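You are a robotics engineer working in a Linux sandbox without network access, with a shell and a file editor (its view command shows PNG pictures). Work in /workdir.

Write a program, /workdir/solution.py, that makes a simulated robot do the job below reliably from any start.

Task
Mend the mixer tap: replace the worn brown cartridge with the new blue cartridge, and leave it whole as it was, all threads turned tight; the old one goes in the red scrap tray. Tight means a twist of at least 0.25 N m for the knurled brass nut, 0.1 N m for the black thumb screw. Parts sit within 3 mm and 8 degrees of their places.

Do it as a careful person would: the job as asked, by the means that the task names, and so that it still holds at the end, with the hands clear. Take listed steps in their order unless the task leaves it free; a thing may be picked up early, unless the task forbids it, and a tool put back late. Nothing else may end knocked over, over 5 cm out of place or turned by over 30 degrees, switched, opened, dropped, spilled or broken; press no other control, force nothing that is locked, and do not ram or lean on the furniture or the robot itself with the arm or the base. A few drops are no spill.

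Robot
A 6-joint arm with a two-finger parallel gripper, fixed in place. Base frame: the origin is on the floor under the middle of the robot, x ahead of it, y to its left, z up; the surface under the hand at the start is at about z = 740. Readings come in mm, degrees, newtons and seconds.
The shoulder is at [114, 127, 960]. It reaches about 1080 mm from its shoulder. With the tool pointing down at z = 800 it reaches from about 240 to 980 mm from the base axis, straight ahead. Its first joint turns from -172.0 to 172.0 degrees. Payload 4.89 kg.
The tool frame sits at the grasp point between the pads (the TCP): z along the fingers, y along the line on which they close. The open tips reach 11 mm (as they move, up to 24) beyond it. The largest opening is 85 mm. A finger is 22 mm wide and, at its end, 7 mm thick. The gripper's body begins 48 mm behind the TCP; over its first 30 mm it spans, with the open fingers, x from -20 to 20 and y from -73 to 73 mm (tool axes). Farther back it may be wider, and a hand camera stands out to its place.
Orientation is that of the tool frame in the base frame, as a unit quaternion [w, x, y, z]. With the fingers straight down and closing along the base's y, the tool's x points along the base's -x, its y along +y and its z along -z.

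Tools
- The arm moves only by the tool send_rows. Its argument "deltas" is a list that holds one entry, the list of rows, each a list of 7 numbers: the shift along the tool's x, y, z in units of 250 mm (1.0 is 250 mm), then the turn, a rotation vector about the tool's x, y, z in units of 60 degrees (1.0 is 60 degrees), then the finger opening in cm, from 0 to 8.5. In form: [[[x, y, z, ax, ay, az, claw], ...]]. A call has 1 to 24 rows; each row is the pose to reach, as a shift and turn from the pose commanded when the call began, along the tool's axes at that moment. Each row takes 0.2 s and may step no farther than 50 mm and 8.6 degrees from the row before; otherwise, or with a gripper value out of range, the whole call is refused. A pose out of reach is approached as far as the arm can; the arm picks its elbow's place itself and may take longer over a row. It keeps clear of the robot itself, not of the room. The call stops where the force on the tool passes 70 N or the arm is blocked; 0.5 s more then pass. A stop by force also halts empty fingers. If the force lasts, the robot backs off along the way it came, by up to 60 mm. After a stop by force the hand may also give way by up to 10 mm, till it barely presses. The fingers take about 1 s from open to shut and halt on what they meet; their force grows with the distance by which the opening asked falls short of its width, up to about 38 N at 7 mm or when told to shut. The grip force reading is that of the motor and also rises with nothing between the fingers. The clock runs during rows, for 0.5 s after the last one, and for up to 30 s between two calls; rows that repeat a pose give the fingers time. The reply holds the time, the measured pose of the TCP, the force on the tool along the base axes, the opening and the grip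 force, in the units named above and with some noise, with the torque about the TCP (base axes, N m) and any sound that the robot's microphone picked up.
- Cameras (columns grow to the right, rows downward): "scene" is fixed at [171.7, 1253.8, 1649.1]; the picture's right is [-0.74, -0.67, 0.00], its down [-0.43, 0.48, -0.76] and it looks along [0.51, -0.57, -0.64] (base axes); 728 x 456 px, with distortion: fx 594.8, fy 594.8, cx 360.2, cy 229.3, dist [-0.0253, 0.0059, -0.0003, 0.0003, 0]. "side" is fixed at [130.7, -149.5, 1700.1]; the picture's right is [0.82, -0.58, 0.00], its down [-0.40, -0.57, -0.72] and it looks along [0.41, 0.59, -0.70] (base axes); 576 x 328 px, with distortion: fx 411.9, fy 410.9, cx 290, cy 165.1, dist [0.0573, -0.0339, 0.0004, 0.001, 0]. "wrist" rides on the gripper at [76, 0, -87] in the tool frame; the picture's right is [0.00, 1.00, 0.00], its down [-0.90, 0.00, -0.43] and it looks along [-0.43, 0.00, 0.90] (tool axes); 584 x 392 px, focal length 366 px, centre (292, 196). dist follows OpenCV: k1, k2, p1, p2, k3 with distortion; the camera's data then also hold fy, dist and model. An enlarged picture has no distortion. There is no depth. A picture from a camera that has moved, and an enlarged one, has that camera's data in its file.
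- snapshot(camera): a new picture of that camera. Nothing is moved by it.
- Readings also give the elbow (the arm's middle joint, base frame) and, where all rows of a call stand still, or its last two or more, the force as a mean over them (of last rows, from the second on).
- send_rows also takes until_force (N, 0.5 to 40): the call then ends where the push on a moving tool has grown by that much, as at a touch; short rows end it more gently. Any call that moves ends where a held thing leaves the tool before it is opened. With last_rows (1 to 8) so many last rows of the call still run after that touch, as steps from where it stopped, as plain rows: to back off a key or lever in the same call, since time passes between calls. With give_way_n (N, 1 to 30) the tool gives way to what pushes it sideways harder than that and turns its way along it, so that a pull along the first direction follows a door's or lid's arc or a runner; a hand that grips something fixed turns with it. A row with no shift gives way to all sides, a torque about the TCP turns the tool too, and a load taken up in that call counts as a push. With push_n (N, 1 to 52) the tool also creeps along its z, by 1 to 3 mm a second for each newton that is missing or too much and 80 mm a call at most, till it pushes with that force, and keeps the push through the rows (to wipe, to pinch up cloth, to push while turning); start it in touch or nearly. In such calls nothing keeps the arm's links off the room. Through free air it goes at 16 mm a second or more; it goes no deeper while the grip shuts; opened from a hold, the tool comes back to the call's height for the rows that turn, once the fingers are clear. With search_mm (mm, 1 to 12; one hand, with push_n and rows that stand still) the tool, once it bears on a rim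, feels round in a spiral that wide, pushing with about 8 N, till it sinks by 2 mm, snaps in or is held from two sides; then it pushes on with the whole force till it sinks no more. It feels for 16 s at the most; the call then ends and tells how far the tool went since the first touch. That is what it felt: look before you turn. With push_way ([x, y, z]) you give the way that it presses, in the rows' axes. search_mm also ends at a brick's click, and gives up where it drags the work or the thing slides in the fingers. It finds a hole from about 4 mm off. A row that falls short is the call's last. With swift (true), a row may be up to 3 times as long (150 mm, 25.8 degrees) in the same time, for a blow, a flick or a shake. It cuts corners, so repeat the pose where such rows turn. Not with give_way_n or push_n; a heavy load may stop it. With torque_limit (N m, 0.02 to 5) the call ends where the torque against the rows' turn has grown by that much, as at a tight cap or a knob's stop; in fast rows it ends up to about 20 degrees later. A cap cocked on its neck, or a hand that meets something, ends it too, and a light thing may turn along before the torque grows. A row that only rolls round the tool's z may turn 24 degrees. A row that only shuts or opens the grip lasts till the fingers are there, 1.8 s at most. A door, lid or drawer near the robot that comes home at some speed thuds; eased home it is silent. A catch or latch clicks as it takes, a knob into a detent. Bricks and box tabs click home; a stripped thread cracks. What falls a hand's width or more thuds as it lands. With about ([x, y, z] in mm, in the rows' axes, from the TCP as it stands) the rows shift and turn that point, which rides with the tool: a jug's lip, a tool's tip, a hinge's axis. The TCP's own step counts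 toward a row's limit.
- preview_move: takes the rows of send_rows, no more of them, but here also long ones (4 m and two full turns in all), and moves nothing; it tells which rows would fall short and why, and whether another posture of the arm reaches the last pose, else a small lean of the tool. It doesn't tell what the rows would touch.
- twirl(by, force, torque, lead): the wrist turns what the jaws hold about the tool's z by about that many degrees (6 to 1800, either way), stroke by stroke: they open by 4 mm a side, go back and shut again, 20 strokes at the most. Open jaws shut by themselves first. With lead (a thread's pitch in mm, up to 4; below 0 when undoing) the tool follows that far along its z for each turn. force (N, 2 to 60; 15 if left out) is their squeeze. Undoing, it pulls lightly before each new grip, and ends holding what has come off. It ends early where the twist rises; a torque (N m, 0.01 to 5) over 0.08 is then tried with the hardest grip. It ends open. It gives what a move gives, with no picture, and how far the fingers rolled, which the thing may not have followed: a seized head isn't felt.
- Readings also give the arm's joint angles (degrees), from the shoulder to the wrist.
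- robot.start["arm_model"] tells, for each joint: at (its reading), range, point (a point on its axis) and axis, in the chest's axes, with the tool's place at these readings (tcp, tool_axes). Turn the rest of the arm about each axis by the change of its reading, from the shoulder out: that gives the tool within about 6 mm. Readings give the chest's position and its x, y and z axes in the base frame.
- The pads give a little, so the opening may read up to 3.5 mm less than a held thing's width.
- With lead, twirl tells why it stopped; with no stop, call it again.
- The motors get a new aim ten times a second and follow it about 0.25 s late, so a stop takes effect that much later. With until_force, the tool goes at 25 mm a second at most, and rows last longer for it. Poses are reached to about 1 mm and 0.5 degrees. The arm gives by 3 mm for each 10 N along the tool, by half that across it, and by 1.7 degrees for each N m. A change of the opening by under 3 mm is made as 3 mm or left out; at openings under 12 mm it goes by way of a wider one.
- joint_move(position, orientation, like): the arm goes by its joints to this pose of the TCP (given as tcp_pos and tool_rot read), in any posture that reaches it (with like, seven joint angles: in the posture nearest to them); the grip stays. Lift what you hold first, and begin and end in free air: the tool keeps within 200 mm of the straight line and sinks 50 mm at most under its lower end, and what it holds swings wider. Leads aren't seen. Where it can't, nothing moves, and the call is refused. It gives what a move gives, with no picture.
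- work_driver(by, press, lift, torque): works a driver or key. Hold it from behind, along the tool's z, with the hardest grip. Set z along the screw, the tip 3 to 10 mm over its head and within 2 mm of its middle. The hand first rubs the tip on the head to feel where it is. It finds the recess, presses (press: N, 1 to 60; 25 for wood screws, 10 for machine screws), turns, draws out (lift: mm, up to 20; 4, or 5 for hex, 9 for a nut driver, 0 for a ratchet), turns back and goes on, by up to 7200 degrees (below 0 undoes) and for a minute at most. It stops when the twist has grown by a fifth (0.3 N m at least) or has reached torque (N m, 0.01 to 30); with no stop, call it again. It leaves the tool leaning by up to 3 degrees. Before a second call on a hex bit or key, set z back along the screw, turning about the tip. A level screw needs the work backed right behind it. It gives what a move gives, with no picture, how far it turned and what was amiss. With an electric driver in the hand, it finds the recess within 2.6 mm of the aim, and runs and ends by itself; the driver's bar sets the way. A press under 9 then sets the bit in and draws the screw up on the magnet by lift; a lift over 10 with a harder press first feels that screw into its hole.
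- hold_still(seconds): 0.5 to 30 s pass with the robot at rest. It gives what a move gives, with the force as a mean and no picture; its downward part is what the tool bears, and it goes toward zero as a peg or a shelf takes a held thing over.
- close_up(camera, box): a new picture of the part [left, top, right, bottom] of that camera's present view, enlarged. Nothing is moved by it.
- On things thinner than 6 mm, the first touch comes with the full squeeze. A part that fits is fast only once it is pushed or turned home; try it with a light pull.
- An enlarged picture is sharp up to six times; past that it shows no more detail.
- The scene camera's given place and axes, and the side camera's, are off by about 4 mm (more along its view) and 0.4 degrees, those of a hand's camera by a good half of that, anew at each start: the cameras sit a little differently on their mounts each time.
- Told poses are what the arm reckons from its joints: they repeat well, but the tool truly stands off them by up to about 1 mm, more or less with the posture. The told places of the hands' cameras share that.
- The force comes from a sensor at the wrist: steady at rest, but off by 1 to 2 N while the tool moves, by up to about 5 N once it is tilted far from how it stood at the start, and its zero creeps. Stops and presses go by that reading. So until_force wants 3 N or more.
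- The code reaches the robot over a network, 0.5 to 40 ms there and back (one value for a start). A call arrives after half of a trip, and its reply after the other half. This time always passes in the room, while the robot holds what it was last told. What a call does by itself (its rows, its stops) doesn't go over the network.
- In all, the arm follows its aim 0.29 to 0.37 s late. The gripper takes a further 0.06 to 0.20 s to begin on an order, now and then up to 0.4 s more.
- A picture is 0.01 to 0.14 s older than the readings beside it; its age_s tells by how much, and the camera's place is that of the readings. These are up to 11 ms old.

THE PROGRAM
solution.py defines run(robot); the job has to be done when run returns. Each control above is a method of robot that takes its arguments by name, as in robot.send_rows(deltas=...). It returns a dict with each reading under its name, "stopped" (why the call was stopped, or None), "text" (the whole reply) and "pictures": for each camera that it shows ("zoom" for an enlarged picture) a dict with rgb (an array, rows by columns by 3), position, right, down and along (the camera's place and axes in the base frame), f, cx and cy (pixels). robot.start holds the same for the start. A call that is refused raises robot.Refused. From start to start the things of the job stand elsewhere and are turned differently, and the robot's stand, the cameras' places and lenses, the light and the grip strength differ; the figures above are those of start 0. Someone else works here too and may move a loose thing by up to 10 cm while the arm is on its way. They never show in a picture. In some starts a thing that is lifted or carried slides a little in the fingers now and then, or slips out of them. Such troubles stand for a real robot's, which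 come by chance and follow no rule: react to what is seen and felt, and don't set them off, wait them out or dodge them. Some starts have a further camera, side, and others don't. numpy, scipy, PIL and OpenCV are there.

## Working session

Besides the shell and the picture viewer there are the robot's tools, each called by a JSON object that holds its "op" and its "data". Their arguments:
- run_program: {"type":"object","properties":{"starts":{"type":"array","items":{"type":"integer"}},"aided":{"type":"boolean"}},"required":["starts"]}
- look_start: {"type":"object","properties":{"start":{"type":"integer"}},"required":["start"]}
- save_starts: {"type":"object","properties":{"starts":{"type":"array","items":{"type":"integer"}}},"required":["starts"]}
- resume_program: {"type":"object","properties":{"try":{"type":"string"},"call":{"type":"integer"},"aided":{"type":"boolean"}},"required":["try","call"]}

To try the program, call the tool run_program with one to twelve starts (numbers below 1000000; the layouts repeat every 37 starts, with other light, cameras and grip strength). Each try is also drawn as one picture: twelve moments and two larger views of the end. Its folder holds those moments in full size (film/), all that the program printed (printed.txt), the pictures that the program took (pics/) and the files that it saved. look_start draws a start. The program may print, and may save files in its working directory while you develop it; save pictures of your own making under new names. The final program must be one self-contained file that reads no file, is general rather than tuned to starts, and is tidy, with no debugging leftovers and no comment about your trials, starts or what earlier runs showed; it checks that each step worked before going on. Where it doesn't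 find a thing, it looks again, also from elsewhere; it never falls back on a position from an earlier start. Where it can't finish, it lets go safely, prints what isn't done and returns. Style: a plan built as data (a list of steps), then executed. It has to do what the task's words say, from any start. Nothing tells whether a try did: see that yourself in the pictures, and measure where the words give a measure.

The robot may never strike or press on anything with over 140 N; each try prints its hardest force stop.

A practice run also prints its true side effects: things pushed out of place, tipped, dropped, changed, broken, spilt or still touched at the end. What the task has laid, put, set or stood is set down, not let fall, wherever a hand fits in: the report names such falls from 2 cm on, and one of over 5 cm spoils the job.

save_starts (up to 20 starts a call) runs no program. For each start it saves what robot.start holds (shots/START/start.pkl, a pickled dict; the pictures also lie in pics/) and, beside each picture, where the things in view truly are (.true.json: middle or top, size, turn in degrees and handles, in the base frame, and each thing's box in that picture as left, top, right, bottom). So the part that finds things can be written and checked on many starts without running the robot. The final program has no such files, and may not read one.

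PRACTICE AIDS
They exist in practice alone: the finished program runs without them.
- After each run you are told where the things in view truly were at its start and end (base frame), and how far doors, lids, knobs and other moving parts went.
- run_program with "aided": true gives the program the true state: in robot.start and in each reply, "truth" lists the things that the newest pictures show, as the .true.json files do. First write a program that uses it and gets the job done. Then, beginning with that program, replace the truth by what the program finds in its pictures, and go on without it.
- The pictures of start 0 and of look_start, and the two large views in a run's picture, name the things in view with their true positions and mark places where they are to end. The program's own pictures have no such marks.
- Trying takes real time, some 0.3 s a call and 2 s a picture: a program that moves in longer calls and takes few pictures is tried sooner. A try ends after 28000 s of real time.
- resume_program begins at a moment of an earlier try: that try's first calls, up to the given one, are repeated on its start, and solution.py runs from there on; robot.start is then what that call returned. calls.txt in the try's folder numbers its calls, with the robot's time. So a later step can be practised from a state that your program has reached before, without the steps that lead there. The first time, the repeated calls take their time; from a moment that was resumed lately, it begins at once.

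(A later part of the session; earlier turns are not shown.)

```bash
cd /workdir && cat src/p3.py src/p4.py
```

```text
# ------------------------------------------------------------------- parts

TABLE_Z = 740.0
BOARD_Z = 749.0
BOARD_HALF = np.array([130.0, 305.0])
TRAVEL_Z = 930.0
ANY_SIDE = tuple(range(0, 360, 30))
ANY_TURN = tuple(range(0, 360, 10))

# Tints against the board's green, each with its tolerance.
GREEN = ((0.0, 0.0), 0.09)
TAN = ((-0.285, -0.35), 0.09)
GREY = ((-0.18, -0.08), 0.12)
RED = ((-1.35, -1.3), 0.45)
BLUE = ((0.25, 0.9), 0.55)
BROWN = ((-0.42, -0.75), 0.25)
BRASS = ((-0.45, -1.5), 0.55)

# What a hold is good for: fitting the part, or else only standing it up, laying it on its side or moving it.
STRAIGHT, LEANING, STANDS_IT, LAYS_IT, MOVES_IT = range(5)


@dataclass
class Hold:
    """A way to grip a part."""
    pose: np.ndarray  # of the tool, in the part's frame
    width: float
    rank: int
    cost: float


def hold_at(centre, width, rank, cost=0.0, back=0.0):
    """The hold that comes down the z of centre, with the fingertips 7 mm past it, less back."""
    pose = centre @ shift(z=finger_reach(width) - 7 + back) @ turn(x=180)
    return Hold(pose, width, rank, cost + back + 70 * rank * (rank > LEANING))


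def working_holds(width, tips, sides=ANY_SIDE):
    """Holds from above, with the fingertips at this height; they lean where the reach is short."""
    return [hold_at(shift(z=tips + 7) @ turn(z=side) @ turn(y=lean), width, LEANING if lean else STRAIGHT,
                    cost=1.6 * abs(lean), back=12 * abs(towards(lean)[1]))
            for lean in (0, 8, -8, 16, -16, 24, -24, 32, -32) for side in sides]


def slanted_holds(centre, width, sides):
    """Holds at any slant about the line on which the jaws close."""
    return [hold_at(centre @ turn(z=side) @ turn(y=slant), width,
                    STANDS_IT + (abs(slant) > 45) + (abs(slant) > 135), back=back)
            for side in sides for slant in range(-180, 180, 15) for back in (0, 4, 8)[:2 + (slant % 90 == 45)]]


@dataclass(eq=False)
class Part:
    """A thing of the job."""
    name: str
    shape: Shape
    height: float
    paint: tuple
    turns: tuple = (0,)      # headings in which it looks different
    keyed: bool = False      # whether only a small lug tells its heading
    deck: Shape = None       # the part of it on which others can come to rest
    plain: Shape = None      # if it is round, its shape whatever its roll
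    holds: list = field(default_factory=list)
    rests: list = field(default_factory=lambda: [shift()])  # its poses on a level surface, the best first
    base: object = None      # the part on which it sits
    seat: float = 0.0        # height of its foot on that part
    entry: float = 0.0       # how far over its seat it begins to engage
    pitch: float = 0.0       # of its thread
    thread: float = 0.0      # how far over its seat the thread ends
    torque: float = 0.0      # N m to which it is tightened
    snap: float = 0.0        # N that snap it on or off
    holder: object = None    # the part or the hand that carries it
    pose: np.ndarray = None  # in the holder's frame, else in the base frame; None while it is lost
    fallen: bool = False     # whether it is out of its upright pose
    last: np.ndarray = None  # where it was lost


def make_round(part, plain, radius, middle, can_invert=True):
    """Adds the ways in which a round part comes to rest after a fall, and the holds on it there."""
    sides, half = range(0, 360, 15), part.height / 2
    part.plain = plain
    part.rests += [shift(x=half, z=radius) @ turn(y=-90), shift(z=part.height) @ turn(y=180)][:1 + can_invert]
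    part.holds += slanted_holds(shift(z=middle), 2 * radius, sides)
    part.holds += [hold_at(shift(z=half) @ turn(z=side) @ turn(y=90) @ turn(z=end), part.height, LAYS_IT, 20, back)
                   for side in sides for end in (90, -90) for back in (0, 4)]


def make_parts():
    """The tap with its parts fitted, the new cartridge and the scrap tray."""
    plate = block(-53, 76, 64.5, 0, 12.5) + frame(-53.4, 76.3, 64.8, 12.8, spacing=4)
    spout = block(20, 112, 13, -16, 1) + path((30, 13, 0), (111, 13, 0), (111, -13, 0), (30, -13, 0), spacing=5)
    shape = (plate + spout.at(shift(z=66) @ turn(y=-4.8))
             + ring(27.1, 17.9) + drum(26.5, 12, 17) + ring(24, 78) + drum(23.9, 17, 78)
             + ring(16.5, 90, 14) + ring(13.9, 90, 17) + drum(16.4, 78, 90, 14))
    tap = Part("tap", shape, 146, GREY, ANY_TURN, deck=block(-53, 76, 64.5, 0, 14.5))

    barrel = (ring(12.5, 1.3, 14) + ring(12.5, 32, 14) + drum(12.5, 0, 32)
              + ring(9.1, 32) + ring(9.1, 41) + drum(9.1, 32, 41))
    lug = (block(12, 15.4, 2.7, 8, 30.6)
           + path((12.4, 2.7, 30.6), (15.4, 2.7, 30.6), (15.4, -2.7, 30.6), (12.4, -2.7, 30.6), spacing=0.7)
           + path((15.4, 2.7, 30.6), (15.4, 2.7, 8), (15.4, -2.7, 8), (15.4, -2.7, 30.6), spacing=1.5))
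    stem = (block(-4, 4, 4, 42, 57.6) + ring(1.85, 58)
            + frame(-4, 4, 4, 42.5, spacing=1.3) + frame(-4, 4, 4, 57.6, spacing=1))
    old, new = (Part(name, barrel + lug + stem, 58, paint, ANY_TURN, keyed=True,
                     holds=working_holds(8, 44, (90, 270, 0, 180)), base=tap, seat=72, entry=18)
                for name, paint in (("worn cartridge", BROWN), ("new cartridge", BLUE)))
    for part in (old, new):
        make_round(part, barrel + ring(12.6, 5) + drum(4.5, 42, 57.6) + ring(4.6, 57.6), 12.5, 18, can_invert=False)

    shape = (ring(21, 0.5) + ring(17, 0) + ring(21, 25.3) + drum(20.9, 0, 25.3, 17)
             + ring(19.9, 27) + ring(9.7, 27) + drum(19.8, 24, 27, 9.7))
    nut = Part("nut", shape, 27, BRASS, holds=working_holds(41.5, 7.5),
               base=tap, seat=80, entry=10, pitch=1.5, thread=4.5, torque=0.37)
    make_round(nut, shape, 21, 11)

    shape = (ring(24, 0.5) + ring(22, 0) + drum(24, 0, 30, 22)
             + ring(22.6, 33.2) + ring(10.5, 36) + drum(22.5, 30, 33.2, 10.5))
    cover = Part("cover", shape, 36, GREY, holds=working_holds(48, 11.5, np.arange(22.5, 360, 45)),
                 base=tap, seat=78, entry=28, snap=22)
    make_round(cover, shape, 24, 14)

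    tail = block(10, 88, 9.8, -5, 0) + path((20, 9.7, 0), (88, 9.7, 0), (88, -9.7, 0), (20, -9.7, 0), spacing=3)
    slope = shift(z=15.6) @ turn(y=-7.8)
    shape = ring(15.8, 16.3, 40) + drum(15.8, 0, 16.3) + ring(12.9, 19.1, 40) + drum(12.9, 16, 19) + tail.at(slope)
    lever = Part("lever", shape, 31, GREY, ANY_TURN, holds=working_holds(32, 2.5, (0, 180)),
                 rests=[shift(z=4.4) @ turn(y=16)], base=tap, seat=115, entry=15)
    lever.holds += slanted_holds(shift(z=9), 32, (0, 180)) + slanted_holds(slope @ shift(45, 0, -2), 19.6, (0, 180))

    head = ring(8, 22) + drum(8.8, 10, 20.3) + drum(7.9, 20, 22)
    screw = Part("thumb screw", head, 22, GREY, holds=working_holds(18, 12.5), rests=[],
                 base=lever, seat=9, entry=9, pitch=0.8, thread=3.0, torque=0.19)
    make_round(screw, head + ring(8.8, 10) + ring(2, 0) + drum(2, 0, 10), 9, 14)

    wall = block(47, 50, 50, 0, 20.2) + path((50.3, -38, 20.3), (50.3, 38, 20.3), spacing=4)
    shape = sum((wall.at(turn(z=angle)) for angle in (0, 90, 180, 270)), Shape())
    tray = Part("scrap tray", shape, 22, RED, tuple(range(0, 90, 6)), deck=block(-47, 47, 47, 0, 4))

    for part in (old, nut, cover, lever, screw):
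        part.holder, part.pose = part.base, shift(z=part.seat)
    return dict(tap=tap, old=old, nut=nut, cover=cover, lever=lever, screw=screw, new=new, tray=tray)


# ----------------------------------------------------------- what is where

HAND = "hand"
LIKELY = 0.5    # the share of a thing's edges that must be found where it is expected,
CERTAIN = 0.68  # and where it is only looked for


class Bench:
    """Keeps track of where the things are, by looking with the hand's camera."""

    def __init__(self, robot):
        self.robot = robot
        self.arm = Arm(robot)
        self.parts = make_parts()
        self.tap, self.tray = self.parts["tap"], self.parts["tray"]
        self.lens = View(robot.start["pictures"]["wrist"])
        self.mount = inverse(self.arm.pose) @ self.lens.told
        self.error = np.eye(4)  # how the camera truly sits against its told place
        self.board = None
        self.green = None

    # -- the record

    def place_of(self, part):
        if part.holder is None:
            return part.pose
        return (self.arm.pose if part.holder is HAND else self.place_of(part.holder)) @ part.pose

    def seat_of(self, part):
        return self.place_of(part.base) @ shift(z=part.seat)

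    @staticmethod
    def note(part, holder, pose, fallen=False):
        part.holder, part.pose, part.fallen = holder, pose, fallen

    def attach(self, part, holder, place):
        """Notes that the part is now carried by holder, at this place in the base frame."""
        part.holder, part.pose = holder, np.eye(4)
        part.pose = inverse(self.place_of(part)) @ place

    def forget(self, part):
        if part.pose is not None:
            part.last = xy_of(self.place_of(part))
        self.note(part, None, None)

    def root(self, part):
        """The loose or held thing that carries the part, or else the part itself."""
        return self.root(part.holder) if isinstance(part.holder, Part) else part

    def riders(self, holder):
        return [part for part in self.parts.values() if part.holder is holder and part.pose is not None]

    def held(self):
        return next(iter(self.riders(HAND)), None)

    def loose(self):
        return self.riders(None)

    @staticmethod
    def is_fitted(part):
        return part.holder is part.base and not part.fallen

    @staticmethod
    def body_of(part):
        return part.plain if part.fallen and part.plain else part.shape

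    @staticmethod
    def turns_of(part):
        return ANY_TURN if part.fallen else part.turns

    def shape_of(self, part, without=None):
        """The part with all that it carries, in its own frame."""
        carried = [rider for rider in self.riders(part) if rider is not without]
        return sum((self.shape_of(rider, without).at(rider.pose) for rider in carried), self.body_of(part))

    def surroundings(self, part=None):
        """All that stands on the bench but this part."""
        return sum((self.shape_of(each, part).at(each.pose) for each in self.loose() if each is not part), Shape())

    def in_the_way(self, part, tool):
        """What may hide the part from the camera, with the tool at this pose."""
        hand, held = fingers(self.arm.gap), self.held()
        if held not in (None, part):
            hand += self.shape_of(held).at(held.pose)
        return (hand.at(tool) + self.surroundings(part)).bulk()

    def floor_at(self, xy, part=None):
        """The height on which a part rests at this place."""
        for thing in self.loose():
            if thing.deck and part not in (self.tap, self.tray):
                if thing.deck.holds(apply(inverse(thing.pose), [*xy, thing.pose[2, 3] + 1])):
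                    return thing.pose[2, 3] + thing.deck.solids[0][3][2]
        on_board = np.all(np.abs(apply(inverse(self.board), [*xy, 0])[:2]) < BOARD_HALF)
        return BOARD_Z if on_board else TABLE_Z

    # -- taking pictures

    def aloft(self, pose):
        return self.arm.eased(at_height(pose, max(pose[2, 3], TRAVEL_Z)))

    def travel(self, target):
        """Goes over everything to the place above target, at travelling height."""
        arm = self.arm
        if arm.aim[2, 3] < TRAVEL_Z - 2:
            arm.line(self.aloft(arm.aim), step=25)
        arm.go(self.aloft(target), rest=1)

    def wide_view(self):
        view = View(self.robot.snapshot(camera="wrist")["pictures"]["wrist"], self.in_the_way(None, self.arm.pose))
        view.camera = view.told @ self.error
        return view

    def focus(self, part):
        """The edges by which the part is measured, in the base frame."""
        edges = self.shape_of(part).edges
        return Shape(edges[norm(edges[:, 0, :2]) < (80 if part is self.tray else 30)]).at(self.place_of(part))

    def close_view(self, part, margin=40):
        pixels = self.lens.project(self.focus(part).edges[:, 0], self.arm.pose @ self.mount @ self.error)
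        size = self.lens.size
        half = size / 2 * np.clip(np.max((np.ptp(pixels, axis=0) + margin) / size), 0.2, 1.0)
        middle = np.clip((pixels.min(0) + pixels.max(0)) / 2, half, size - half)
        reply = self.robot.close_up(camera="wrist", box=[int(side) for side in (*(middle - half), *(middle + half))])
        view = View(reply["pictures"]["zoom"], self.in_the_way(part, self.arm.pose))
        view.camera = view.told @ self.error
        return view

    def viewpoints(self, part, wrist, target=None):
        """Poses of the tool from which most of the part, or of a target's edges, is in sight."""
        target = target or self.focus(part) + self.shape_of(part).at(self.place_of(part)).bulk()
        middle = pointing_down(target.edges[:, 0].mean(0), TRAVEL_Z, 0)
        offsets = ((45, 0), (30, 55), (30, -55), (80, 0)) if self.held() else ((0, 0), (-50, 0), (-100, 0))
        for swing in (0, 60, -60, 120, -120, 180):
            for x, y in offsets:
                tool = self.arm.with_wrist(middle, np.clip(wrap(wrist + swing), -160, 160)) @ shift(-x, -y)
                tool = self.aloft(tool)
                camera = tool @ self.mount
                seen = target.seen_from(camera[:3, 3], self.in_the_way(part, tool))
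                count = self.lens.shows(self.lens.project(seen[:, 0], camera), 10).sum()
                if self.arm.can_reach(tool) and count >= 0.75 * len(target.seen_from(camera[:3, 3], Shape())):
                    yield tool
                    break

    def overlook(self, x=0.0, y=0.0, swing=0.0):
        """Takes a picture of the board from high up, aimed at this point of it."""
        middle, heading = apply(self.board, [x, y, 0])[:2], heading_of(self.board) + 180
        for back in range(110, 900, 10):
            pose = pointing_down(middle + back * towards(heading), 1100, heading + swing)
            if self.arm.can_reach(pose):
                self.travel(pose)
                break
        return self.wide_view()

    # -- reading them

    def matches(self, view, points, paint):
        """Where a grid of points shows this paint."""
        colours = cv2.GaussianBlur(view.colours(points), (0, 0), 0.7)
        return (norm(tint(colours) - self.green - paint[0]) < paint[1]) & (colours.sum(-1) > 20)

    def has_paint(self, part, pose, view):
        points, pixels, _ = view.outline(self.body_of(part) + self.shape_of(part).bulk(), pose)
        inside = apply(pose, points[view.shows(pixels)] * 0.85)
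        return len(inside) > 0 and self.matches(view, inside[None], part.paint).mean() > 0.15

    def settle(self, part, pose, view, radius):
        """Fits a part that rests near this pose; gives the better pose and how well it fits."""
        shape, cell = self.shape_of(part), max(0.6, 1.5 / view.scale(pose[:3, 3]))
        turns = (0, -4, 4, -8, 8) if len(self.turns_of(part)) > 1 else (0,)
        pose, = scan(shape, turnings(pose, turns), [view], grid((0, 0), radius, cell), cell)
        if part.keyed and not part.fallen and cell < 0.7:
            pose, = scan(shape, turnings(pose, range(0, 360, 5)), [view], grid((0, 0), 0.9, 0.3), 0.3)
        level, freedom = shift(*pose[:3, 3]), (3, 3, 0, 0, 0, 5 * (len(turns) > 1))
        better, _, share = fit(shape.at(inverse(level) @ pose), level, [view], freedom, windows=(2 * cell, cell, 0.5))
        pose = better @ inverse(level) @ pose
        return pose, share * self.has_paint(part, pose, view)

    def spot(self, part, rest, view, centre, half):
        """Searches a picture for a part that rests like this, within half of centre; gives the fits, the best first."""
        view.others = self.in_the_way(part, self.arm.pose)
        points = grid(centre, half, 3.0, BOARD_Z + min(27, apply(rest, [0, 0, part.height / 2])[2]))
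        likely = cv2.blur(self.matches(view, points, part.paint).astype(np.float32), (11, 11)) > 0.15
        for other in self.loose():
            if other not in (part, self.tray):
                likely &= norm(points[..., :2] - xy_of(other.pose)) > (30 if other is self.tap else 20)
        if not likely.any():
            return [(None, 0.0)]
        middle = points[likely].mean(0)
        heading = heading_of(self.board) + 180 if part.pose is None else heading_of(part.pose)
        poses = [standing(middle, BOARD_Z, heading + angle) @ rest for angle in self.turns_of(part)]
        guesses = scan(self.shape_of(part), poses, [view], points[likely] - middle, 3.0, count=4)
        guesses = [at_height(guess, self.floor_at(xy_of(guess), part) + rest[2, 3]) for guess in guesses]
        return sorted((self.settle(part, guess, view, 9) for guess in guesses), key=lambda found: -found[1])

    def identify(self, part, view, centre, half):
        """Searches a picture for an upright part and notes its place; tells whether it is there."""
        pose, share = self.spot(part, part.rests[0], view, centre, half)[0]
        self.note(part, None, pose if share > LIKELY else None)
        return share > LIKELY

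    def triangulate(self, part, views, middle):
        """Fits a fallen part about this point, resting or at any slant; gives its pose and how well it fits."""
        centre = shift(z=part.height / 2)
        shape, guesses = self.body_of(part).at(inverse(centre)), []
        for rest in part.rests:
            poses = [standing(middle, self.floor_at(middle[:2]), angle) @ rest @ centre for angle in ANY_TURN]
            guesses += scan(shape, poses, views, grid((0, 0), 24, 2.0), 2.0)
        cube = np.stack([grid((0, 0), 21, 3.0, z) for z in range(-15, 16, 3)])
        for tilts in np.arange(7.5, 180, 15).reshape(4, 3) if part.plain else ():
            poses = [shift(*middle) @ turn(z=heading) @ turn(y=-tilt) for tilt in tilts
                     for heading in np.linspace(0, 360, 1 + int(24 * towards(tilt)[1]), endpoint=False)]
            rough, = scan(shape, poses, views, cube, 3.0)
            near = [rough @ turn(*angles) for angles in grid((0, 0), 7, 7.0).reshape(-1, 3)]
            guesses += scan(shape, near, views, cube / 2, 1.5, count=2)
        freedom = (4, 4, 4, 10, 10, 0 if part.plain else 10)
        fits = [fit(shape, guess, views, freedom, windows=(3, 2, 1.5, 1, 0.7)) for guess in guesses]
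        pose, _, share = max(fits, key=lambda found: found[2])
        pose = pose @ inverse(centre)
        return pose, share * any(self.has_paint(part, pose, view) for view in views)

    def review(self):
        """Follows the loose things that the camera should show, in case one was moved; gives the picture."""
        view = self.wide_view()
        for part in self.loose():
            view.others = self.in_the_way(part, self.arm.pose)
            _, pixels, _ = view.outline(self.shape_of(part), part.pose)
            whole = self.shape_of(part).at(part.pose).seen_from(view.camera[:3, 3], Shape())
            if not part.fallen and view.shows(pixels, 6).sum() > 0.75 * len(whole):
                pose, share = self.settle(part, part.pose, view, 9)
                if share <= LIKELY:
                    pose, share = self.spot(part, part.rests[0], view, xy_of(part.pose), 130)[0]
                if share > LIKELY and norm(xy_of(pose) - xy_of(part.pose)) > 4:
                    part.pose = pose
        return view

    def measure(self, part):
        """Measures a loose part from where the hand is; tells whether it is about where it was."""
        pose, share = self.settle(part, part.pose, self.close_view(part), 6)
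        if share > LIKELY:
            part.pose = pose
        return share > LIKELY

    def inspect(self, part):
        """Measures how a part sits in the fingers; tells whether it was made out."""
        view, place = self.close_view(part), self.place_of(part)
        pivot = self.arm.pose @ shift(z=finger_reach(self.arm.gap) - 7)
        shape = (self.body_of(part) + self.shape_of(part).bulk()).at(inverse(pivot) @ place)
        freedom, best = (4, 1, 4, 1.5, 6, 4 * (len(self.turns_of(part)) > 1)), 0.0
        for lean in (0, -6, 6, -12, 12, -20, 20):
            offsets = apply(pivot, grid((0, 0), (9, 1.5) if best else 1.5, 0.5)) - pivot[:3, 3]
            guess, = scan(shape, [pivot @ turn(y=lean)], [view], offsets, 0.5)
            pose, _, share = fit(shape, guess, [view], freedom, windows=(2, 1.5, 1, 0.7, 0.5))
            if share > best:
                best, found = share, pose
            if best > CERTAIN:
                break
        if best > LIKELY:
            self.attach(part, HAND, found @ inverse(pivot) @ place)
        return best > LIKELY

    # -- going to look

    def gauge(self, part, wrist):
        """Looks for a part on its base, and measures how it sits there; tells whether it was made out."""
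        self.note(part, part.base, shift(z=part.seat))
        self.travel(next(self.viewpoints(self.root(part), wrist), self.arm.aim))
        self.review()
        self.measure(self.root(part))
        view, shape = self.close_view(part, 70), part.shape + self.shape_of(part).bulk()
        seat, turns = self.seat_of(part), range(-30, 31, 6) if len(part.turns) > 1 else (0,)
        heights = np.outer(np.arange(-2, part.entry + 2, 0.5), seat[:3, 2])
        guess, = scan(shape, turnings(seat, turns), [view], heights, 0.7)
        pose, _, share = fit(shape, guess, [view], (0.7, 0.7, 3, 2, 3, 4 * (len(turns) > 1)),
                             windows=(2, 1.5, 1, 0.7, 0.5))
        if share > CERTAIN:
            self.attach(part, part.base, pose)
        return share > CERTAIN

    def survey(self, part, middle, holder=None):
        """Looks from three sides for a part that fell about here; notes how it rests and tells whether it's there."""
        self.note(part, None, None, fallen=True)
        self.arm.grip(OPEN)
        views = []
        for tool in islice(self.viewpoints(None, 0, ring(20, 20).at(shift(*middle))), 3):
            self.travel(tool)
            views.append(self.wide_view())
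        pose, share = self.triangulate(part, views, middle) if views else (None, 0.0)
        if share <= CERTAIN:
            return False
        if part.plain:
            pose = rolled_towards(pose, [0, 0, 1])
        level = standing(xy_of(pose), self.floor_at(xy_of(pose)), heading_of(pose)) @ part.rests[0]
        if tilt_of(level) < 45 and tilt_of(inverse(level) @ pose) < 7 and abs(level[2, 3] - pose[2, 3]) < 3:
            self.note(part, None, level)
        else:
            self.attach(part, holder, pose)
        return True

    def seek_on_base(self, part):
        """Looks for a part on its base, where it may also have lodged askew."""
        base = part.base
        if base is None or base.pose is None or base.fallen or self.root(base).holder is HAND:
            return False
        middle = apply(self.seat_of(part), [0, 0, part.height / 2 + 12])
        return self.gauge(part, 0) or self.gauge(part, 120) or self.survey(part, middle, base)

    def seek_on_bench(self, part, *place):
        """Looks over the bench for a part, from above this point of the board, and then from close by."""
        self.note(part, None, None)
        view, found = self.overlook(*place), []
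        for rest in part.rests:
            part.fallen = tilt_of(rest) > 45
            found += self.spot(part, rest, view, xy_of(self.board), (330, 480))
        leads = []
        for pose, share in sorted(found, key=lambda each: -each[1]):
            if share > LIKELY / 2 and all(norm(xy_of(pose) - xy_of(lead)) > 30 for lead in leads):
                leads.append(pose)
        if part.holds:
            return any(self.survey(part, apply(lead, [0, 0, part.height / 2])) for lead in leads[:2])
        for lead in leads[:1]:
            self.note(part, None, lead)
            self.travel(next(self.viewpoints(part, 0), self.arm.aim))
            return self.identify(part, self.close_view(part, 110), xy_of(lead), 36)
        return False

    def seek(self, part):
        """Finds a part that has gone astray, on its base or on the bench, however it has come to rest."""
        self.forget(part)
        last = xy_of(self.board) if part.last is None else part.last
        x, y, _ = apply(inverse(self.board), [*last, 0])
        places = (x, y, 0), (x, y + 80, 70), (x, y - 80, -70), (-100, 200, 0), (-100, -200, 0)
        looks = [partial(self.seek_on_bench, part, *place) for place in places]
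        near_base = part.base and part.base.pose is not None and norm(last - xy_of(self.seat_of(part))) < 60
        looks.insert(0 if near_base else 1, partial(self.seek_on_base, part))
        if not any(look() for look in looks):
            self.note(part, None, None)
            raise Trouble(f"the {part.name} is nowhere to be seen")

    def locate(self, part, wrist=0.0):
        """Measures where a part is, from close by; follows it if it was moved."""
        for _ in range(4):
            if part.pose is None:
                self.seek(part)
            thing = self.root(part)
            if thing.pose is None:
                self.seek(thing)
            before = xy_of(thing.pose)
            for tool in islice(self.viewpoints(thing, wrist), 2):
                self.travel(tool)
                self.review()
                if norm(xy_of(thing.pose) - before) > 25:
                    break
                if self.measure(thing):
                    return
            else:
                self.seek(thing)
        raise Trouble(f"the {part.name} can't be made out")

    def calibrate(self):
        """Finds how the camera sits on the hand, from pictures of the tap taken all round."""
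        tap, views, places = self.tap, [], []
        shape = self.shape_of(tap)
        for wrist in (-120, 0, 120):
            self.travel(next(self.viewpoints(tap, wrist), self.arm.aim))
            views += [self.wide_view(), self.close_view(tap)]
            views[-2].others = views[-1].others
            places += scan(shape, [tap.pose], views[-1:], grid((0, 0), 18, 0.8), 0.8)
        places = np.array(places)[:, :3, 3]
        middle = places.mean(0)
        drift = np.mean([(middle - place) @ view.camera[:3, :3] for place, view in zip(places, views[1::2])], 0)
        for view in views:
            view.camera = view.camera @ shift(*drift)
        pose, error, share = fit(shape, standing(middle, BOARD_Z, heading_of(tap.pose)), views, (3, 3, 0, 0, 0, 3),
                                 (4, 4, 6, 0.5, 0.5, 0.5), windows=(3, 2, 1.5, 1, 0.7, 0.5, 0.5))
        if share < LIKELY + 0.1:
            raise Trouble("the pictures of the tap don't agree")
        tap.pose, self.error = pose, self.error @ shift(*drift) @ error
```

```bash
cd /workdir && cat src/p5.py
```

```text
# ----------------------------------------------------------------- the job

STROKE = 330.0
SLANT = 52.0     # the tool leans no farther from straight down
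APPROACH = 45.0  # how far the open jaws come along their axis, for a makeshift hold


class Job(Bench):
    """The steps of the repair. Each can be run again after a trouble, and goes on from what it finds."""

    def __init__(self, robot):
        super().__init__(robot)
        self.room = None    # points on the bench,
        self.bare = None    # and which of them were seen to be bare
        self.span = 0.0     # the width of what was last clasped
        self.proper = True  # whether the held part can be fitted as it is held
        self.tried = []     # poses of the tool in which taking a part has failed

    # -- where the hand can go

    def can_work_at(self, tool):
        poses = tool, shift(z=18) @ tool
        return tilt_of(tool) > 180 - SLANT and all(map(self.arm.can_reach, poses)) and self.arm.can_reach(self.aloft(tool))

    def is_clear(self, part, tool, opening, margin):
        """Whether the hand and the wrist keep off the bench and all but this part, at this pose."""
        others, hand = self.surroundings(part).bulk(), apply(tool, hand_points(opening))
        wrist = np.vstack([self.arm.wrist_joints(tool), apply(tool, [0, 0, -150])])
        x, y, z = apply(inverse(self.board), wrist).T
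        off_board = (x > BOARD_HALF[0] + 60) | (abs(y) > BOARD_HALF[1])
        return (hand[:, 2].min() > self.floor_at(xy_of(tool), self.tap) + 1 and not others.holds(hand, margin).any()
                and np.all(z > np.where(off_board, 170, 70)) and not others.holds(wrist, 65).any())

    def can_take(self, part, tool, width, play, margin):
        """Whether the jaws, open by play more than width, get to this pose and shut there."""
        above = tool @ shift(z=-APPROACH)
        way = [tool, tool @ shift(z=-APPROACH / 2)] + [shift(z=z) @ above for z in (0, 25, 50, 75)]
        return (self.is_clear(part, tool, width, margin)
                and all(self.is_clear(part, pose, width + play, margin) for pose in way))

    def choose_hold(self, part, place, ranks):
        """The handiest hold of these ranks on the part at this place, and the jaws' play round it; or None."""
        options = []
        for hold in part.holds:
            tool = place @ hold.pose
            if hold.rank in ranks and self.can_work_at(tool):
                cost = hold.cost + abs(self.arm.posture(tool)[1]) / 60 + 40 * abs(tool[2, 1]) - 20 * tool[2, 2] ** 2
                cost += 50 * (hold.rank <= LEANING and not part.pitch
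                              and not self.can_work_at(self.seat_of(part) @ hold.pose))
                cost += sum(150 * (angle_between(tool, old) < 35) for old in self.tried
                            if norm(xy_of(old) - xy_of(tool)) < 25)
                options += [(cost + extra, hold, *room) for extra, *room in ((0, 14, 5), (25, 12, 2), (90, 7, 1))]
        for _, hold, play, margin in sorted(options, key=lambda option: option[0]):
            if (self.is_fitted(part) and hold.rank <= LEANING
                    or self.can_take(part, place @ hold.pose, hold.width, play, margin)):
                return hold, play
        return None

    # -- taking

    def surround(self, part, tool, opening, approach):
        """Brings the open jaws round the part, along their axis."""
        arm = self.arm
        arm.opening = opening
        above = tool @ shift(z=-approach)
        self.travel(above)
        arm.line(arm.eased(above), step=30)
        if part.holder is None:
            before = part.pose
            if not self.measure(part):
                raise Trouble(f"the {part.name} is no longer where it was")
            above, tool = (part.pose @ inverse(before) @ pose for pose in (above, tool))
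        arm.trim(arm.eased(above), within=1.0)
        if not arm.line(tool, step=4.0, until_force=4.0):
            arm.line(arm.eased(above), step=10)
            raise Trouble(f"the fingers met something at the {part.name}")
        arm.trim(tool)
        arm.tare()

    @staticmethod
    def approach(part, hold):
        """How far the fingertips go along a part to get to this hold."""
        tips = apply(hold.pose, [0, 0, finger_reach(hold.width)])
        return APPROACH if hold.rank > LEANING else part.height - tips[2] + 6

    def has_grip(self):
        return abs(self.arm.gap - self.span) < 4

    def check_grip(self, part):
        if not self.has_grip():
            raise Trouble(f"the {part.name} isn't between the fingers")

    def check_hold(self, part):
        self.check_grip(part)
        if not self.inspect(part):
            self.proper = False

    def clasp(self, part, hold):
        self.span, self.proper = hold.width, hold.rank <= LEANING
        self.arm.grip(0)
        self.check_grip(part)

    def lift(self, part):
        """Draws the clasped part off the tap, or off the bench."""
        arm, start, before = self.arm, self.arm.aim, (part.holder, part.pose, part.fallen)
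        way = [shift(z=part.entry + 4 if part.holder else 8) @ start]
        place = self.place_of(part)
        if not self.proper:
            way += [way[0] @ shift(z=-APPROACH), self.aloft(way[0] @ shift(z=-APPROACH))]
            place, part.fallen = rolled_towards(place, -start[:3, 2]) if part.plain else place, True
        self.attach(part, HAND, place)
        for pose in way:
            if not arm.line(arm.eased(pose), step=4.0, until_force=max(7, part.snap)) and self.has_grip():
                arm.line(start, step=4.0, until_force=7)
                self.note(part, *before)
                raise Trouble(f"the {part.name} doesn't come free")
            self.check_grip(part)
        self.tried = []
        for rider in self.riders(part):
            rider.pose = shift(z=rider.seat)
        arm.line(self.aloft(arm.aim), step=25, rest=1)
        self.check_hold(part)

    def take(self, part):
        """Picks the part up; or its neighbour, if that leaves no room for the fingers."""
        self.locate(part)
        here = xy_of(self.place_of(part))
        others = [other for other in self.loose() if other.holds and other is not part]
        others.sort(key=lambda other: norm(xy_of(other.pose) - here))
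        for each in [part] + [other for other in others if norm(xy_of(other.pose) - here) < 110]:
            if each is not part:
                self.locate(each)
            place = self.place_of(each)
            choice = self.choose_hold(each, place, range(STANDS_IT if each.fallen else STRAIGHT, MOVES_IT + 1))
            if choice is not None:
                hold, play = choice
                self.tried.append(place @ hold.pose)
                self.surround(each, place @ hold.pose, hold.width + play, self.approach(each, hold))
                self.clasp(each, hold)
                return self.lift(each)
        raise Trouble(f"the hand can't get at the {part.name}")

    def fetch(self, part, goal_of):
        """Gets the part into the hand, in a hold that reaches its goal; stands it up first if it fell over."""
        for _ in range(12):
            held = self.held()
            if held is None:
                self.take(part)
            elif held is part and goal_of(part) is not None:
                return
            else:
                self.lay_aside(held)
        raise Trouble(f"the hand gets no good hold on the {part.name}")

    # -- setting down

    def release(self, part, holder, pose):
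        """Opens the jaws and rises, leaving the part at this pose on holder."""
        self.note(part, holder, pose, fallen=tilt_of(pose) > 45)
        self.arm.grip(self.span + 12)
        self.arm.line(self.aloft(self.arm.aim), step=15, rest=1)

    def set_down(self, part, goal):
        """Sets the held part down at goal, feeling for the surface."""
        arm = self.arm
        self.travel(goal @ inverse(part.pose))
        arm.line(arm.eased(shift(z=25) @ goal @ inverse(part.pose)), step=30, rest=1)
        self.check_hold(part)
        tool = goal @ inverse(part.pose)
        touched = not arm.line(shift(z=6) @ tool, step=4.0, until_force=4.0) or arm.feel_down(tool[2, 3] - 8)
        self.check_grip(part)
        if not touched or arm.pose[2, 3] > tool[2, 3] + 5:
            raise Trouble(f"the {part.name} doesn't meet the surface where it should")
        self.release(part, None, goal)

    def poses_at(self, part, point, rest):
        """Poses in which the held part can be brought to rest like this on a point, the handiest first."""
        goals = [standing(point, point[2], heading) @ rest for heading in ANY_SIDE]
        goals.sort(key=lambda goal: abs(self.arm.posture(goal @ inverse(part.pose))[1]))
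        return (goal for goal in goals if self.can_work_at(goal @ inverse(part.pose)))

    def parking_place(self, part):
        """A bare, roomy place for the held part, from which it can well be taken again; or None."""
        points, bare = self.room, self.bare.copy()
        for edge in self.surroundings().edges[:, 0]:
            bare &= norm(points[..., :2] - edge[:2]) > 4
        space = 5.0 * cv2.distanceTransform(np.pad(bare, 1).astype(np.uint8), cv2.DIST_L2, 5)[1:-1, 1:-1]
        to_tap = norm(points[..., :2] - xy_of(self.tap.pose))
        to_others = np.min([norm(points[..., :2] - xy_of(other.pose)) for other in self.loose()], 0)
        cost = to_tap / 8 + 3 * np.maximum(0, 55 - space) + np.maximum(0, 100 - to_others)
        cost += 6 * (BOARD_Z - points[..., 2])
        usable = ((space > 30) & (to_tap > 115))[::3, ::3]
        for rest in part.rests:
            ranks = ([STRAIGHT], [STANDS_IT], [LAYS_IT])[round(tilt_of(rest) / 90)]
            for point in points[::3, ::3][usable][np.argsort(cost[::3, ::3][usable])]:
                for goal in self.poses_at(part, point, rest):
                    local = (apply(goal, part.shape.edges[:, 0]) - points[0, 0]) @ self.board[:3, :2]
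                    if (map_coordinates(space, local.T / 5.0, order=1).min() > 8
                            and self.is_clear(part, goal @ inverse(part.pose), self.span + 12, 12)
                            and self.choose_hold(part, goal, ranks) is not None):
                        return goal, point
        return None, None

    def lay_aside(self, part):
        """Sets the held part down on a bare place, after a look at that place."""
        for _ in range(4):
            goal, point = self.parking_place(part)
            if goal is None:
                break
            patch = (ring(self.span / 2 + 14, 0) + ring(8, 0)).at(shift(*point))
            self.travel(next(self.viewpoints(None, 0, patch), goal @ inverse(part.pose)))
            view = self.review()
            seen = patch.seen_from(view.camera[:3, 3], self.in_the_way(None, self.arm.pose))[None, :, 0]
            is_bare = seen.size and (self.matches(view, seen, GREEN) | self.matches(view, seen, TAN)).mean() > 0.85
            before, self.bare = self.bare, self.bare & (norm(self.room - point) > 20)
            if is_bare and self.is_clear(part, goal @ inverse(part.pose), self.span + 12, 8):
                self.set_down(part, goal)
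                self.bare = before
                return
        raise Trouble(f"there is no room for the {part.name}")

    # -- threads

    def is_fast(self):
        """Tries the clasped part with a light pull."""
        self.arm.rest()
        height = self.arm.aim[2, 3]
        fast = self.arm.load(-5.0, 3.0)
        self.arm.line(at_height(self.arm.aim, height), step=2.5)
        return fast

    def over_thread(self, part):
        """The tool's pose on a threaded part, as far as that is screwed down."""
        return self.seat_of(part) @ shift(z=part.pose[2, 3] - part.seat) @ part.holds[0].pose

    def straddle(self, part, wrist):
        """Brings the open jaws round a threaded part, at this angle of the last joint."""
        hold = part.holds[0]
        self.surround(part, self.arm.with_wrist(self.over_thread(part), wrist), hold.width + 14, self.approach(part, hold))

    def stroke(self, part, angle, **options):
        """Turns the clasped part along its thread; tells whether it went all the way."""
        arm, before = self.arm, self.arm.wrist
        went = arm.roll(angle, part.pitch * angle / 360, **options)
        height = part.pose[2, 3] - part.pitch * (arm.wrist - before) / 360
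        part.pose = shift(z=np.clip(height, part.seat, part.seat + part.thread))
        return went

    def swing_back(self, part, wrist):
        """Opens the jaws and rolls back to this angle of the last joint, level with the part."""
        arm = self.arm
        arm.grip(self.span + 10)
        arm.roll(wrist - arm.wrist, arm.aim[2, 3] - self.over_thread(part)[2, 3])

    def undo(self, part):
        """Unscrews the part till a light pull lifts it; ends with the jaws on it."""
        self.locate(part)
        self.straddle(part, STROKE / 2)
        self.clasp(part, part.holds[0])
        for _ in range(9):
            if part.pose[2, 3] > part.seat + part.thread - 0.1 and not self.is_fast():
                return
            if self.arm.wrist < 0:
                self.swing_back(part, STROKE / 2)
                self.clasp(part, part.holds[0])
            self.stroke(part, -STROKE)
        raise Trouble(f"the {part.name} doesn't come off its thread")

    def wind_up(self, part, zero):
        """Turns on by degrees while the twist grows; tells whether it reached the part's torque."""
        twists = [0.0]
        while self.arm.wrist < WRIST_LIMIT - 3:
            self.stroke(part, 3.0)
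            twists.append(self.arm.twist - zero)
            if np.mean(twists[-2:]) >= part.torque:
                return True
            if len(twists) > 4 and max(twists[-3:]) < 0.05:
                break
        return False

    def drive(self, part):
        """One stroke down the thread: brisk at first, slow near the seat; tells whether the part is tight."""
        arm = self.arm
        arm.rest()
        zero = arm.twist
        self.clasp(part, part.holds[0])
        arm.rise(-4.0 * GIVE)
        brisk = min(STROKE / 2 - arm.wrist, 360 * (part.pose[2, 3] - part.seat) / part.pitch - 200)
        free = brisk < 24 or self.stroke(part, brisk, torque_limit=0.12)
        while arm.wrist < STROKE / 2 - 5:
            if not free and self.wind_up(part, zero):
                return True
            free = not free or self.stroke(part, min(120.0, STROKE / 2 - arm.wrist), step=5.0, torque_limit=0.07)
        return False

    def tighten(self, part):
        self.straddle(part, -STROKE / 2)
        for _ in range(9):
            if self.drive(part):
                self.arm.rest()
                return self.release(part, part.base, shift(z=part.seat))
            self.swing_back(part, -STROKE / 2)
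        raise Trouble(f"the {part.name} doesn't get tight")

    # -- fitting

    def is_seated(self, part):
        """Looks whether a part is down on its seat."""
        if not self.gauge(part, self.arm.wrist):
            self.seek(part)
        if not self.is_fitted(part):
            raise Trouble(f"the {part.name} isn't on the tap")
        if part.pose[2, 3] < part.seat + 2.2:
            part.pose = shift(z=part.seat)
        return part.pose[2, 3] == part.seat

    def tap_goal(self, part):
        """The held part's place on the tap, or None if this hold doesn't get it there."""
        if not self.proper and tilt_of(part.rests[0]) < 45:
            return None
        seat = self.seat_of(part)
        for goal in self.poses_at(part, seat[:3, 3], shift()) if part.pitch else [seat]:
            tool = goal @ inverse(part.pose)
            if self.can_work_at(tool) and (self.proper or self.is_clear(part, shift(z=part.thread) @ tool, self.span, 0)):
                return goal
        return None

    def offer(self, part):
        """Brings the part to the tap and feels it in, till it rests on its seat or its thread."""
        arm = self.arm
        self.fetch(part, self.tap_goal)
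        self.locate(self.tap, arm.posture(self.seat_of(part) @ inverse(part.pose))[1] * (not part.pitch))
        self.fetch(part, self.tap_goal)
        self.travel(self.tap_goal(part) @ inverse(part.pose))
        self.check_hold(part)
        goal = self.tap_goal(part)
        if goal is None:
            raise Trouble(f"the {part.name} has shifted in the hand")
        tool, foot = goal @ inverse(part.pose), part.pose[:3, 3]
        above, bottom = arm.eased(shift(z=part.entry + 4) @ tool), tool[2, 3] + part.thread
        arm.trim(self.aloft(above), foot, within=1.0)
        if arm.line(above, step=4.0, until_force=4.0):
            arm.trim(above, foot, within=0.3)
            arm.tare()
            way_down = at_height(arm.aim, bottom - 6)
            way_down[:3, :3] = tool[:3, :3]
            arm.line(way_down, step=1.5, until_force=4.0)
        for push in (10, 16):
            self.check_grip(part)
            if arm.pose[2, 3] > bottom + 2:
                arm.feel_round(push)
        self.check_grip(part)
        if abs(arm.pose[2, 3] - bottom) > 3:
            raise Trouble(f"the {part.name} doesn't go on: it stands {arm.pose[2, 3] - bottom:.1f} mm high")

    def tray_goal(self, part):
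        """A place in the scrap tray that this hold reaches, or None."""
        middle = xy_of(self.tray.pose)
        for inward in (0, 12, 24):
            xy = middle * (1 - inward / norm(middle))
            for goal in self.poses_at(part, [*xy, self.floor_at(xy)], part.rests[0]):
                if self.is_clear(part, goal @ inverse(part.pose), self.span + 12, 3):
                    return goal
        return None

    def is_scrapped(self, part):
        self.locate(self.tray)
        self.locate(part)
        return np.abs(apply(inverse(self.tray.pose) @ self.place_of(part), [0, 0, 18])[:2]).max() < 40

    # -- the steps

    def find_things(self):
        for _ in range(3):
            fixed = [name for name in self.robot.start["pictures"] if name != "wrist"]
            self.board = find_board([View(self.robot.snapshot(camera=name)["pictures"][name]) for name in fixed])
            if self.board is not None:
                break
            self.arm.go(turn(z=-20) @ self.arm.aim)
        else:
            raise Trouble("the work board is nowhere to be seen")
        view = self.overlook()
        self.green = np.median(tint(view.colours(apply(self.board, grid((0, 0), BOARD_HALF - 20, 8)))), (0, 1))
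        for part in (self.tap, self.tray, self.parts["new"]):
            if not self.identify(part, view, xy_of(self.board), (270, 400)):
                self.seek(part)
        self.calibrate()
        view.camera = view.told @ self.error
        self.map_room(view)

    def map_room(self, view):
        """Notes where the board, and the table in front of it, are bare."""
        rim = frame(-BOARD_HALF[0], BOARD_HALF[0], BOARD_HALF[1], 0, spacing=10)
        self.board, _, _ = fit(rim, self.board, [view], (15, 15, 0, 0, 0, 4), windows=(30, 15, 8, 4))
        points = apply(self.board, grid((-55, 0), BOARD_HALF + [55, 0], 5.0))
        on_board = apply(inverse(self.board), points)[..., 0] > -BOARD_HALF[0]
        points[~on_board, 2] = TABLE_Z
        bare = np.where(on_board, self.matches(view, points, GREEN), self.matches(view, points, TAN))
        bare = cv2.medianBlur(bare.astype(np.uint8), 3) > 0
        bare[1:] &= on_board[1:] == on_board[:-1]
        self.room, self.bare = points, bare

    def loosen(self, part):
        """Unscrews the part and leaves it standing in its hole."""
        self.undo(part)
        self.arm.feel_down(self.arm.aim[2, 3] - 3)
        self.release(part, part.base, shift(z=part.seat + part.thread))

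    def remove(self, part):
        if part.pose is None:
            self.seek(part)
        if self.is_fitted(part) and part.pitch:
            self.undo(part)
            self.lift(part)
        elif part.holder is part.base and self.held() is None:
            self.take(part)
        if self.held() is not None:
            self.lay_aside(self.held())

    def scrap(self, part):
        self.fetch(part, self.tray_goal)
        self.locate(self.tray)
        self.fetch(part, self.tray_goal)
        self.set_down(part, self.tray_goal(part))
        if not self.is_scrapped(part):
            raise Trouble(f"the {part.name} isn't in the scrap tray")

    def confirm_scrapped(self, part):
        if self.held() is not None or not self.is_scrapped(part):
            self.scrap(part)

    def push_on(self, part):
        arm, force = self.arm, part.snap + 6.0
        self.offer(part)
        arm.rest()
        arm.load(force, 3 + 2 * GIVE * force)
        arm.load(0.0, 3 + 2 * GIVE * force)
        if part.snap and not self.is_fast():
            raise Trouble(f"the {part.name} hasn't snapped on")
        self.release(part, part.base, shift(z=part.seat))
        for rider in self.riders(part):
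            rider.pose = shift(z=rider.seat + rider.thread)
        if not self.is_seated(part):
            raise Trouble(f"the {part.name} isn't down on its seat")

    def screw_on(self, part):
        if part.pose is None or self.is_fitted(part) and not self.gauge(part, 0):
            self.seek(part)
        if not self.is_fitted(part) or part.pose[2, 3] > part.seat + part.thread + 2.5:
            self.offer(part)
            self.release(part, part.base, shift(z=part.seat + part.thread))
            self.locate(part, self.arm.wrist)
        self.tighten(part)
        if not self.is_seated(part):
            self.undo(part)
            self.lift(part)
            raise Trouble(f"the {part.name} jammed before it was down")

    def recover(self):
        """After a trouble: frees the jaws, rises, and looks for what has left the hand."""
        arm, held = self.arm, self.held()
        arm.rest()
        lost = [held, *self.riders(held)] if held is not None and not self.has_grip() else []
        for part in reversed(lost):
            self.forget(part)
        if self.held() is None and arm.opening == 0:
            arm.grip(max(arm.gap, self.span) + 12)
        if arm.aim[2, 3] < TRAVEL_Z:
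            arm.line(self.aloft(arm.aim), step=5.0, until_force=22)
        for part in lost:
            self.seek(part)

    def withdraw(self):
        """Sets down what the hand still holds and takes the hand clear of the work."""
        if self.held() is not None:
            self.lay_aside(self.held())
        if self.board is not None:
            self.overlook()

    def perform(self, text, step, names=(), shaken=False):
        """Runs a step, and again after each trouble; tells whether it was done."""
        for attempt in range(8):
            try:
                if attempt or shaken:
                    self.recover()
                step(self, *(self.parts[name] for name in names))
                return True
            except (Trouble, self.robot.Refused) as trouble:
                print(f"Could not {text}: {trouble}.")
        return False


PLAN = [
    ("find the tap, the new cartridge and the tray", Job.find_things, []),
    ("undo the thumb screw", Job.loosen, ["screw"]),
    ("take off the lever, with the screw in it", Job.remove, ["lever"]),
    ("take off the cover", Job.remove, ["cover"]),
    ("take off the nut", Job.remove, ["nut"]),
    ("put the worn cartridge in the scrap tray", Job.scrap, ["old"]),
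    ("put in the new cartridge", Job.push_on, ["new"]),
    ("screw the nut on tight", Job.screw_on, ["nut"]),
    ("press on the cover", Job.push_on, ["cover"]),
    ("put on the lever", Job.push_on, ["lever"]),
    ("turn the thumb screw tight", Job.screw_on, ["screw"]),
    ("see that the worn cartridge is still in the tray", Job.confirm_scrapped, ["old"]),
    ("take the hand clear", Job.withdraw, []),
]


def run(robot):
    job = Job(robot)
    for index, step in enumerate(PLAN):
        if not job.perform(*step):
            job.perform("let go safely", Job.withdraw, shaken=True)
            print("Not done: " + "; ".join(text for text, *_ in PLAN[index:]) + ".")
            return
    print("The tap is mended.")
```

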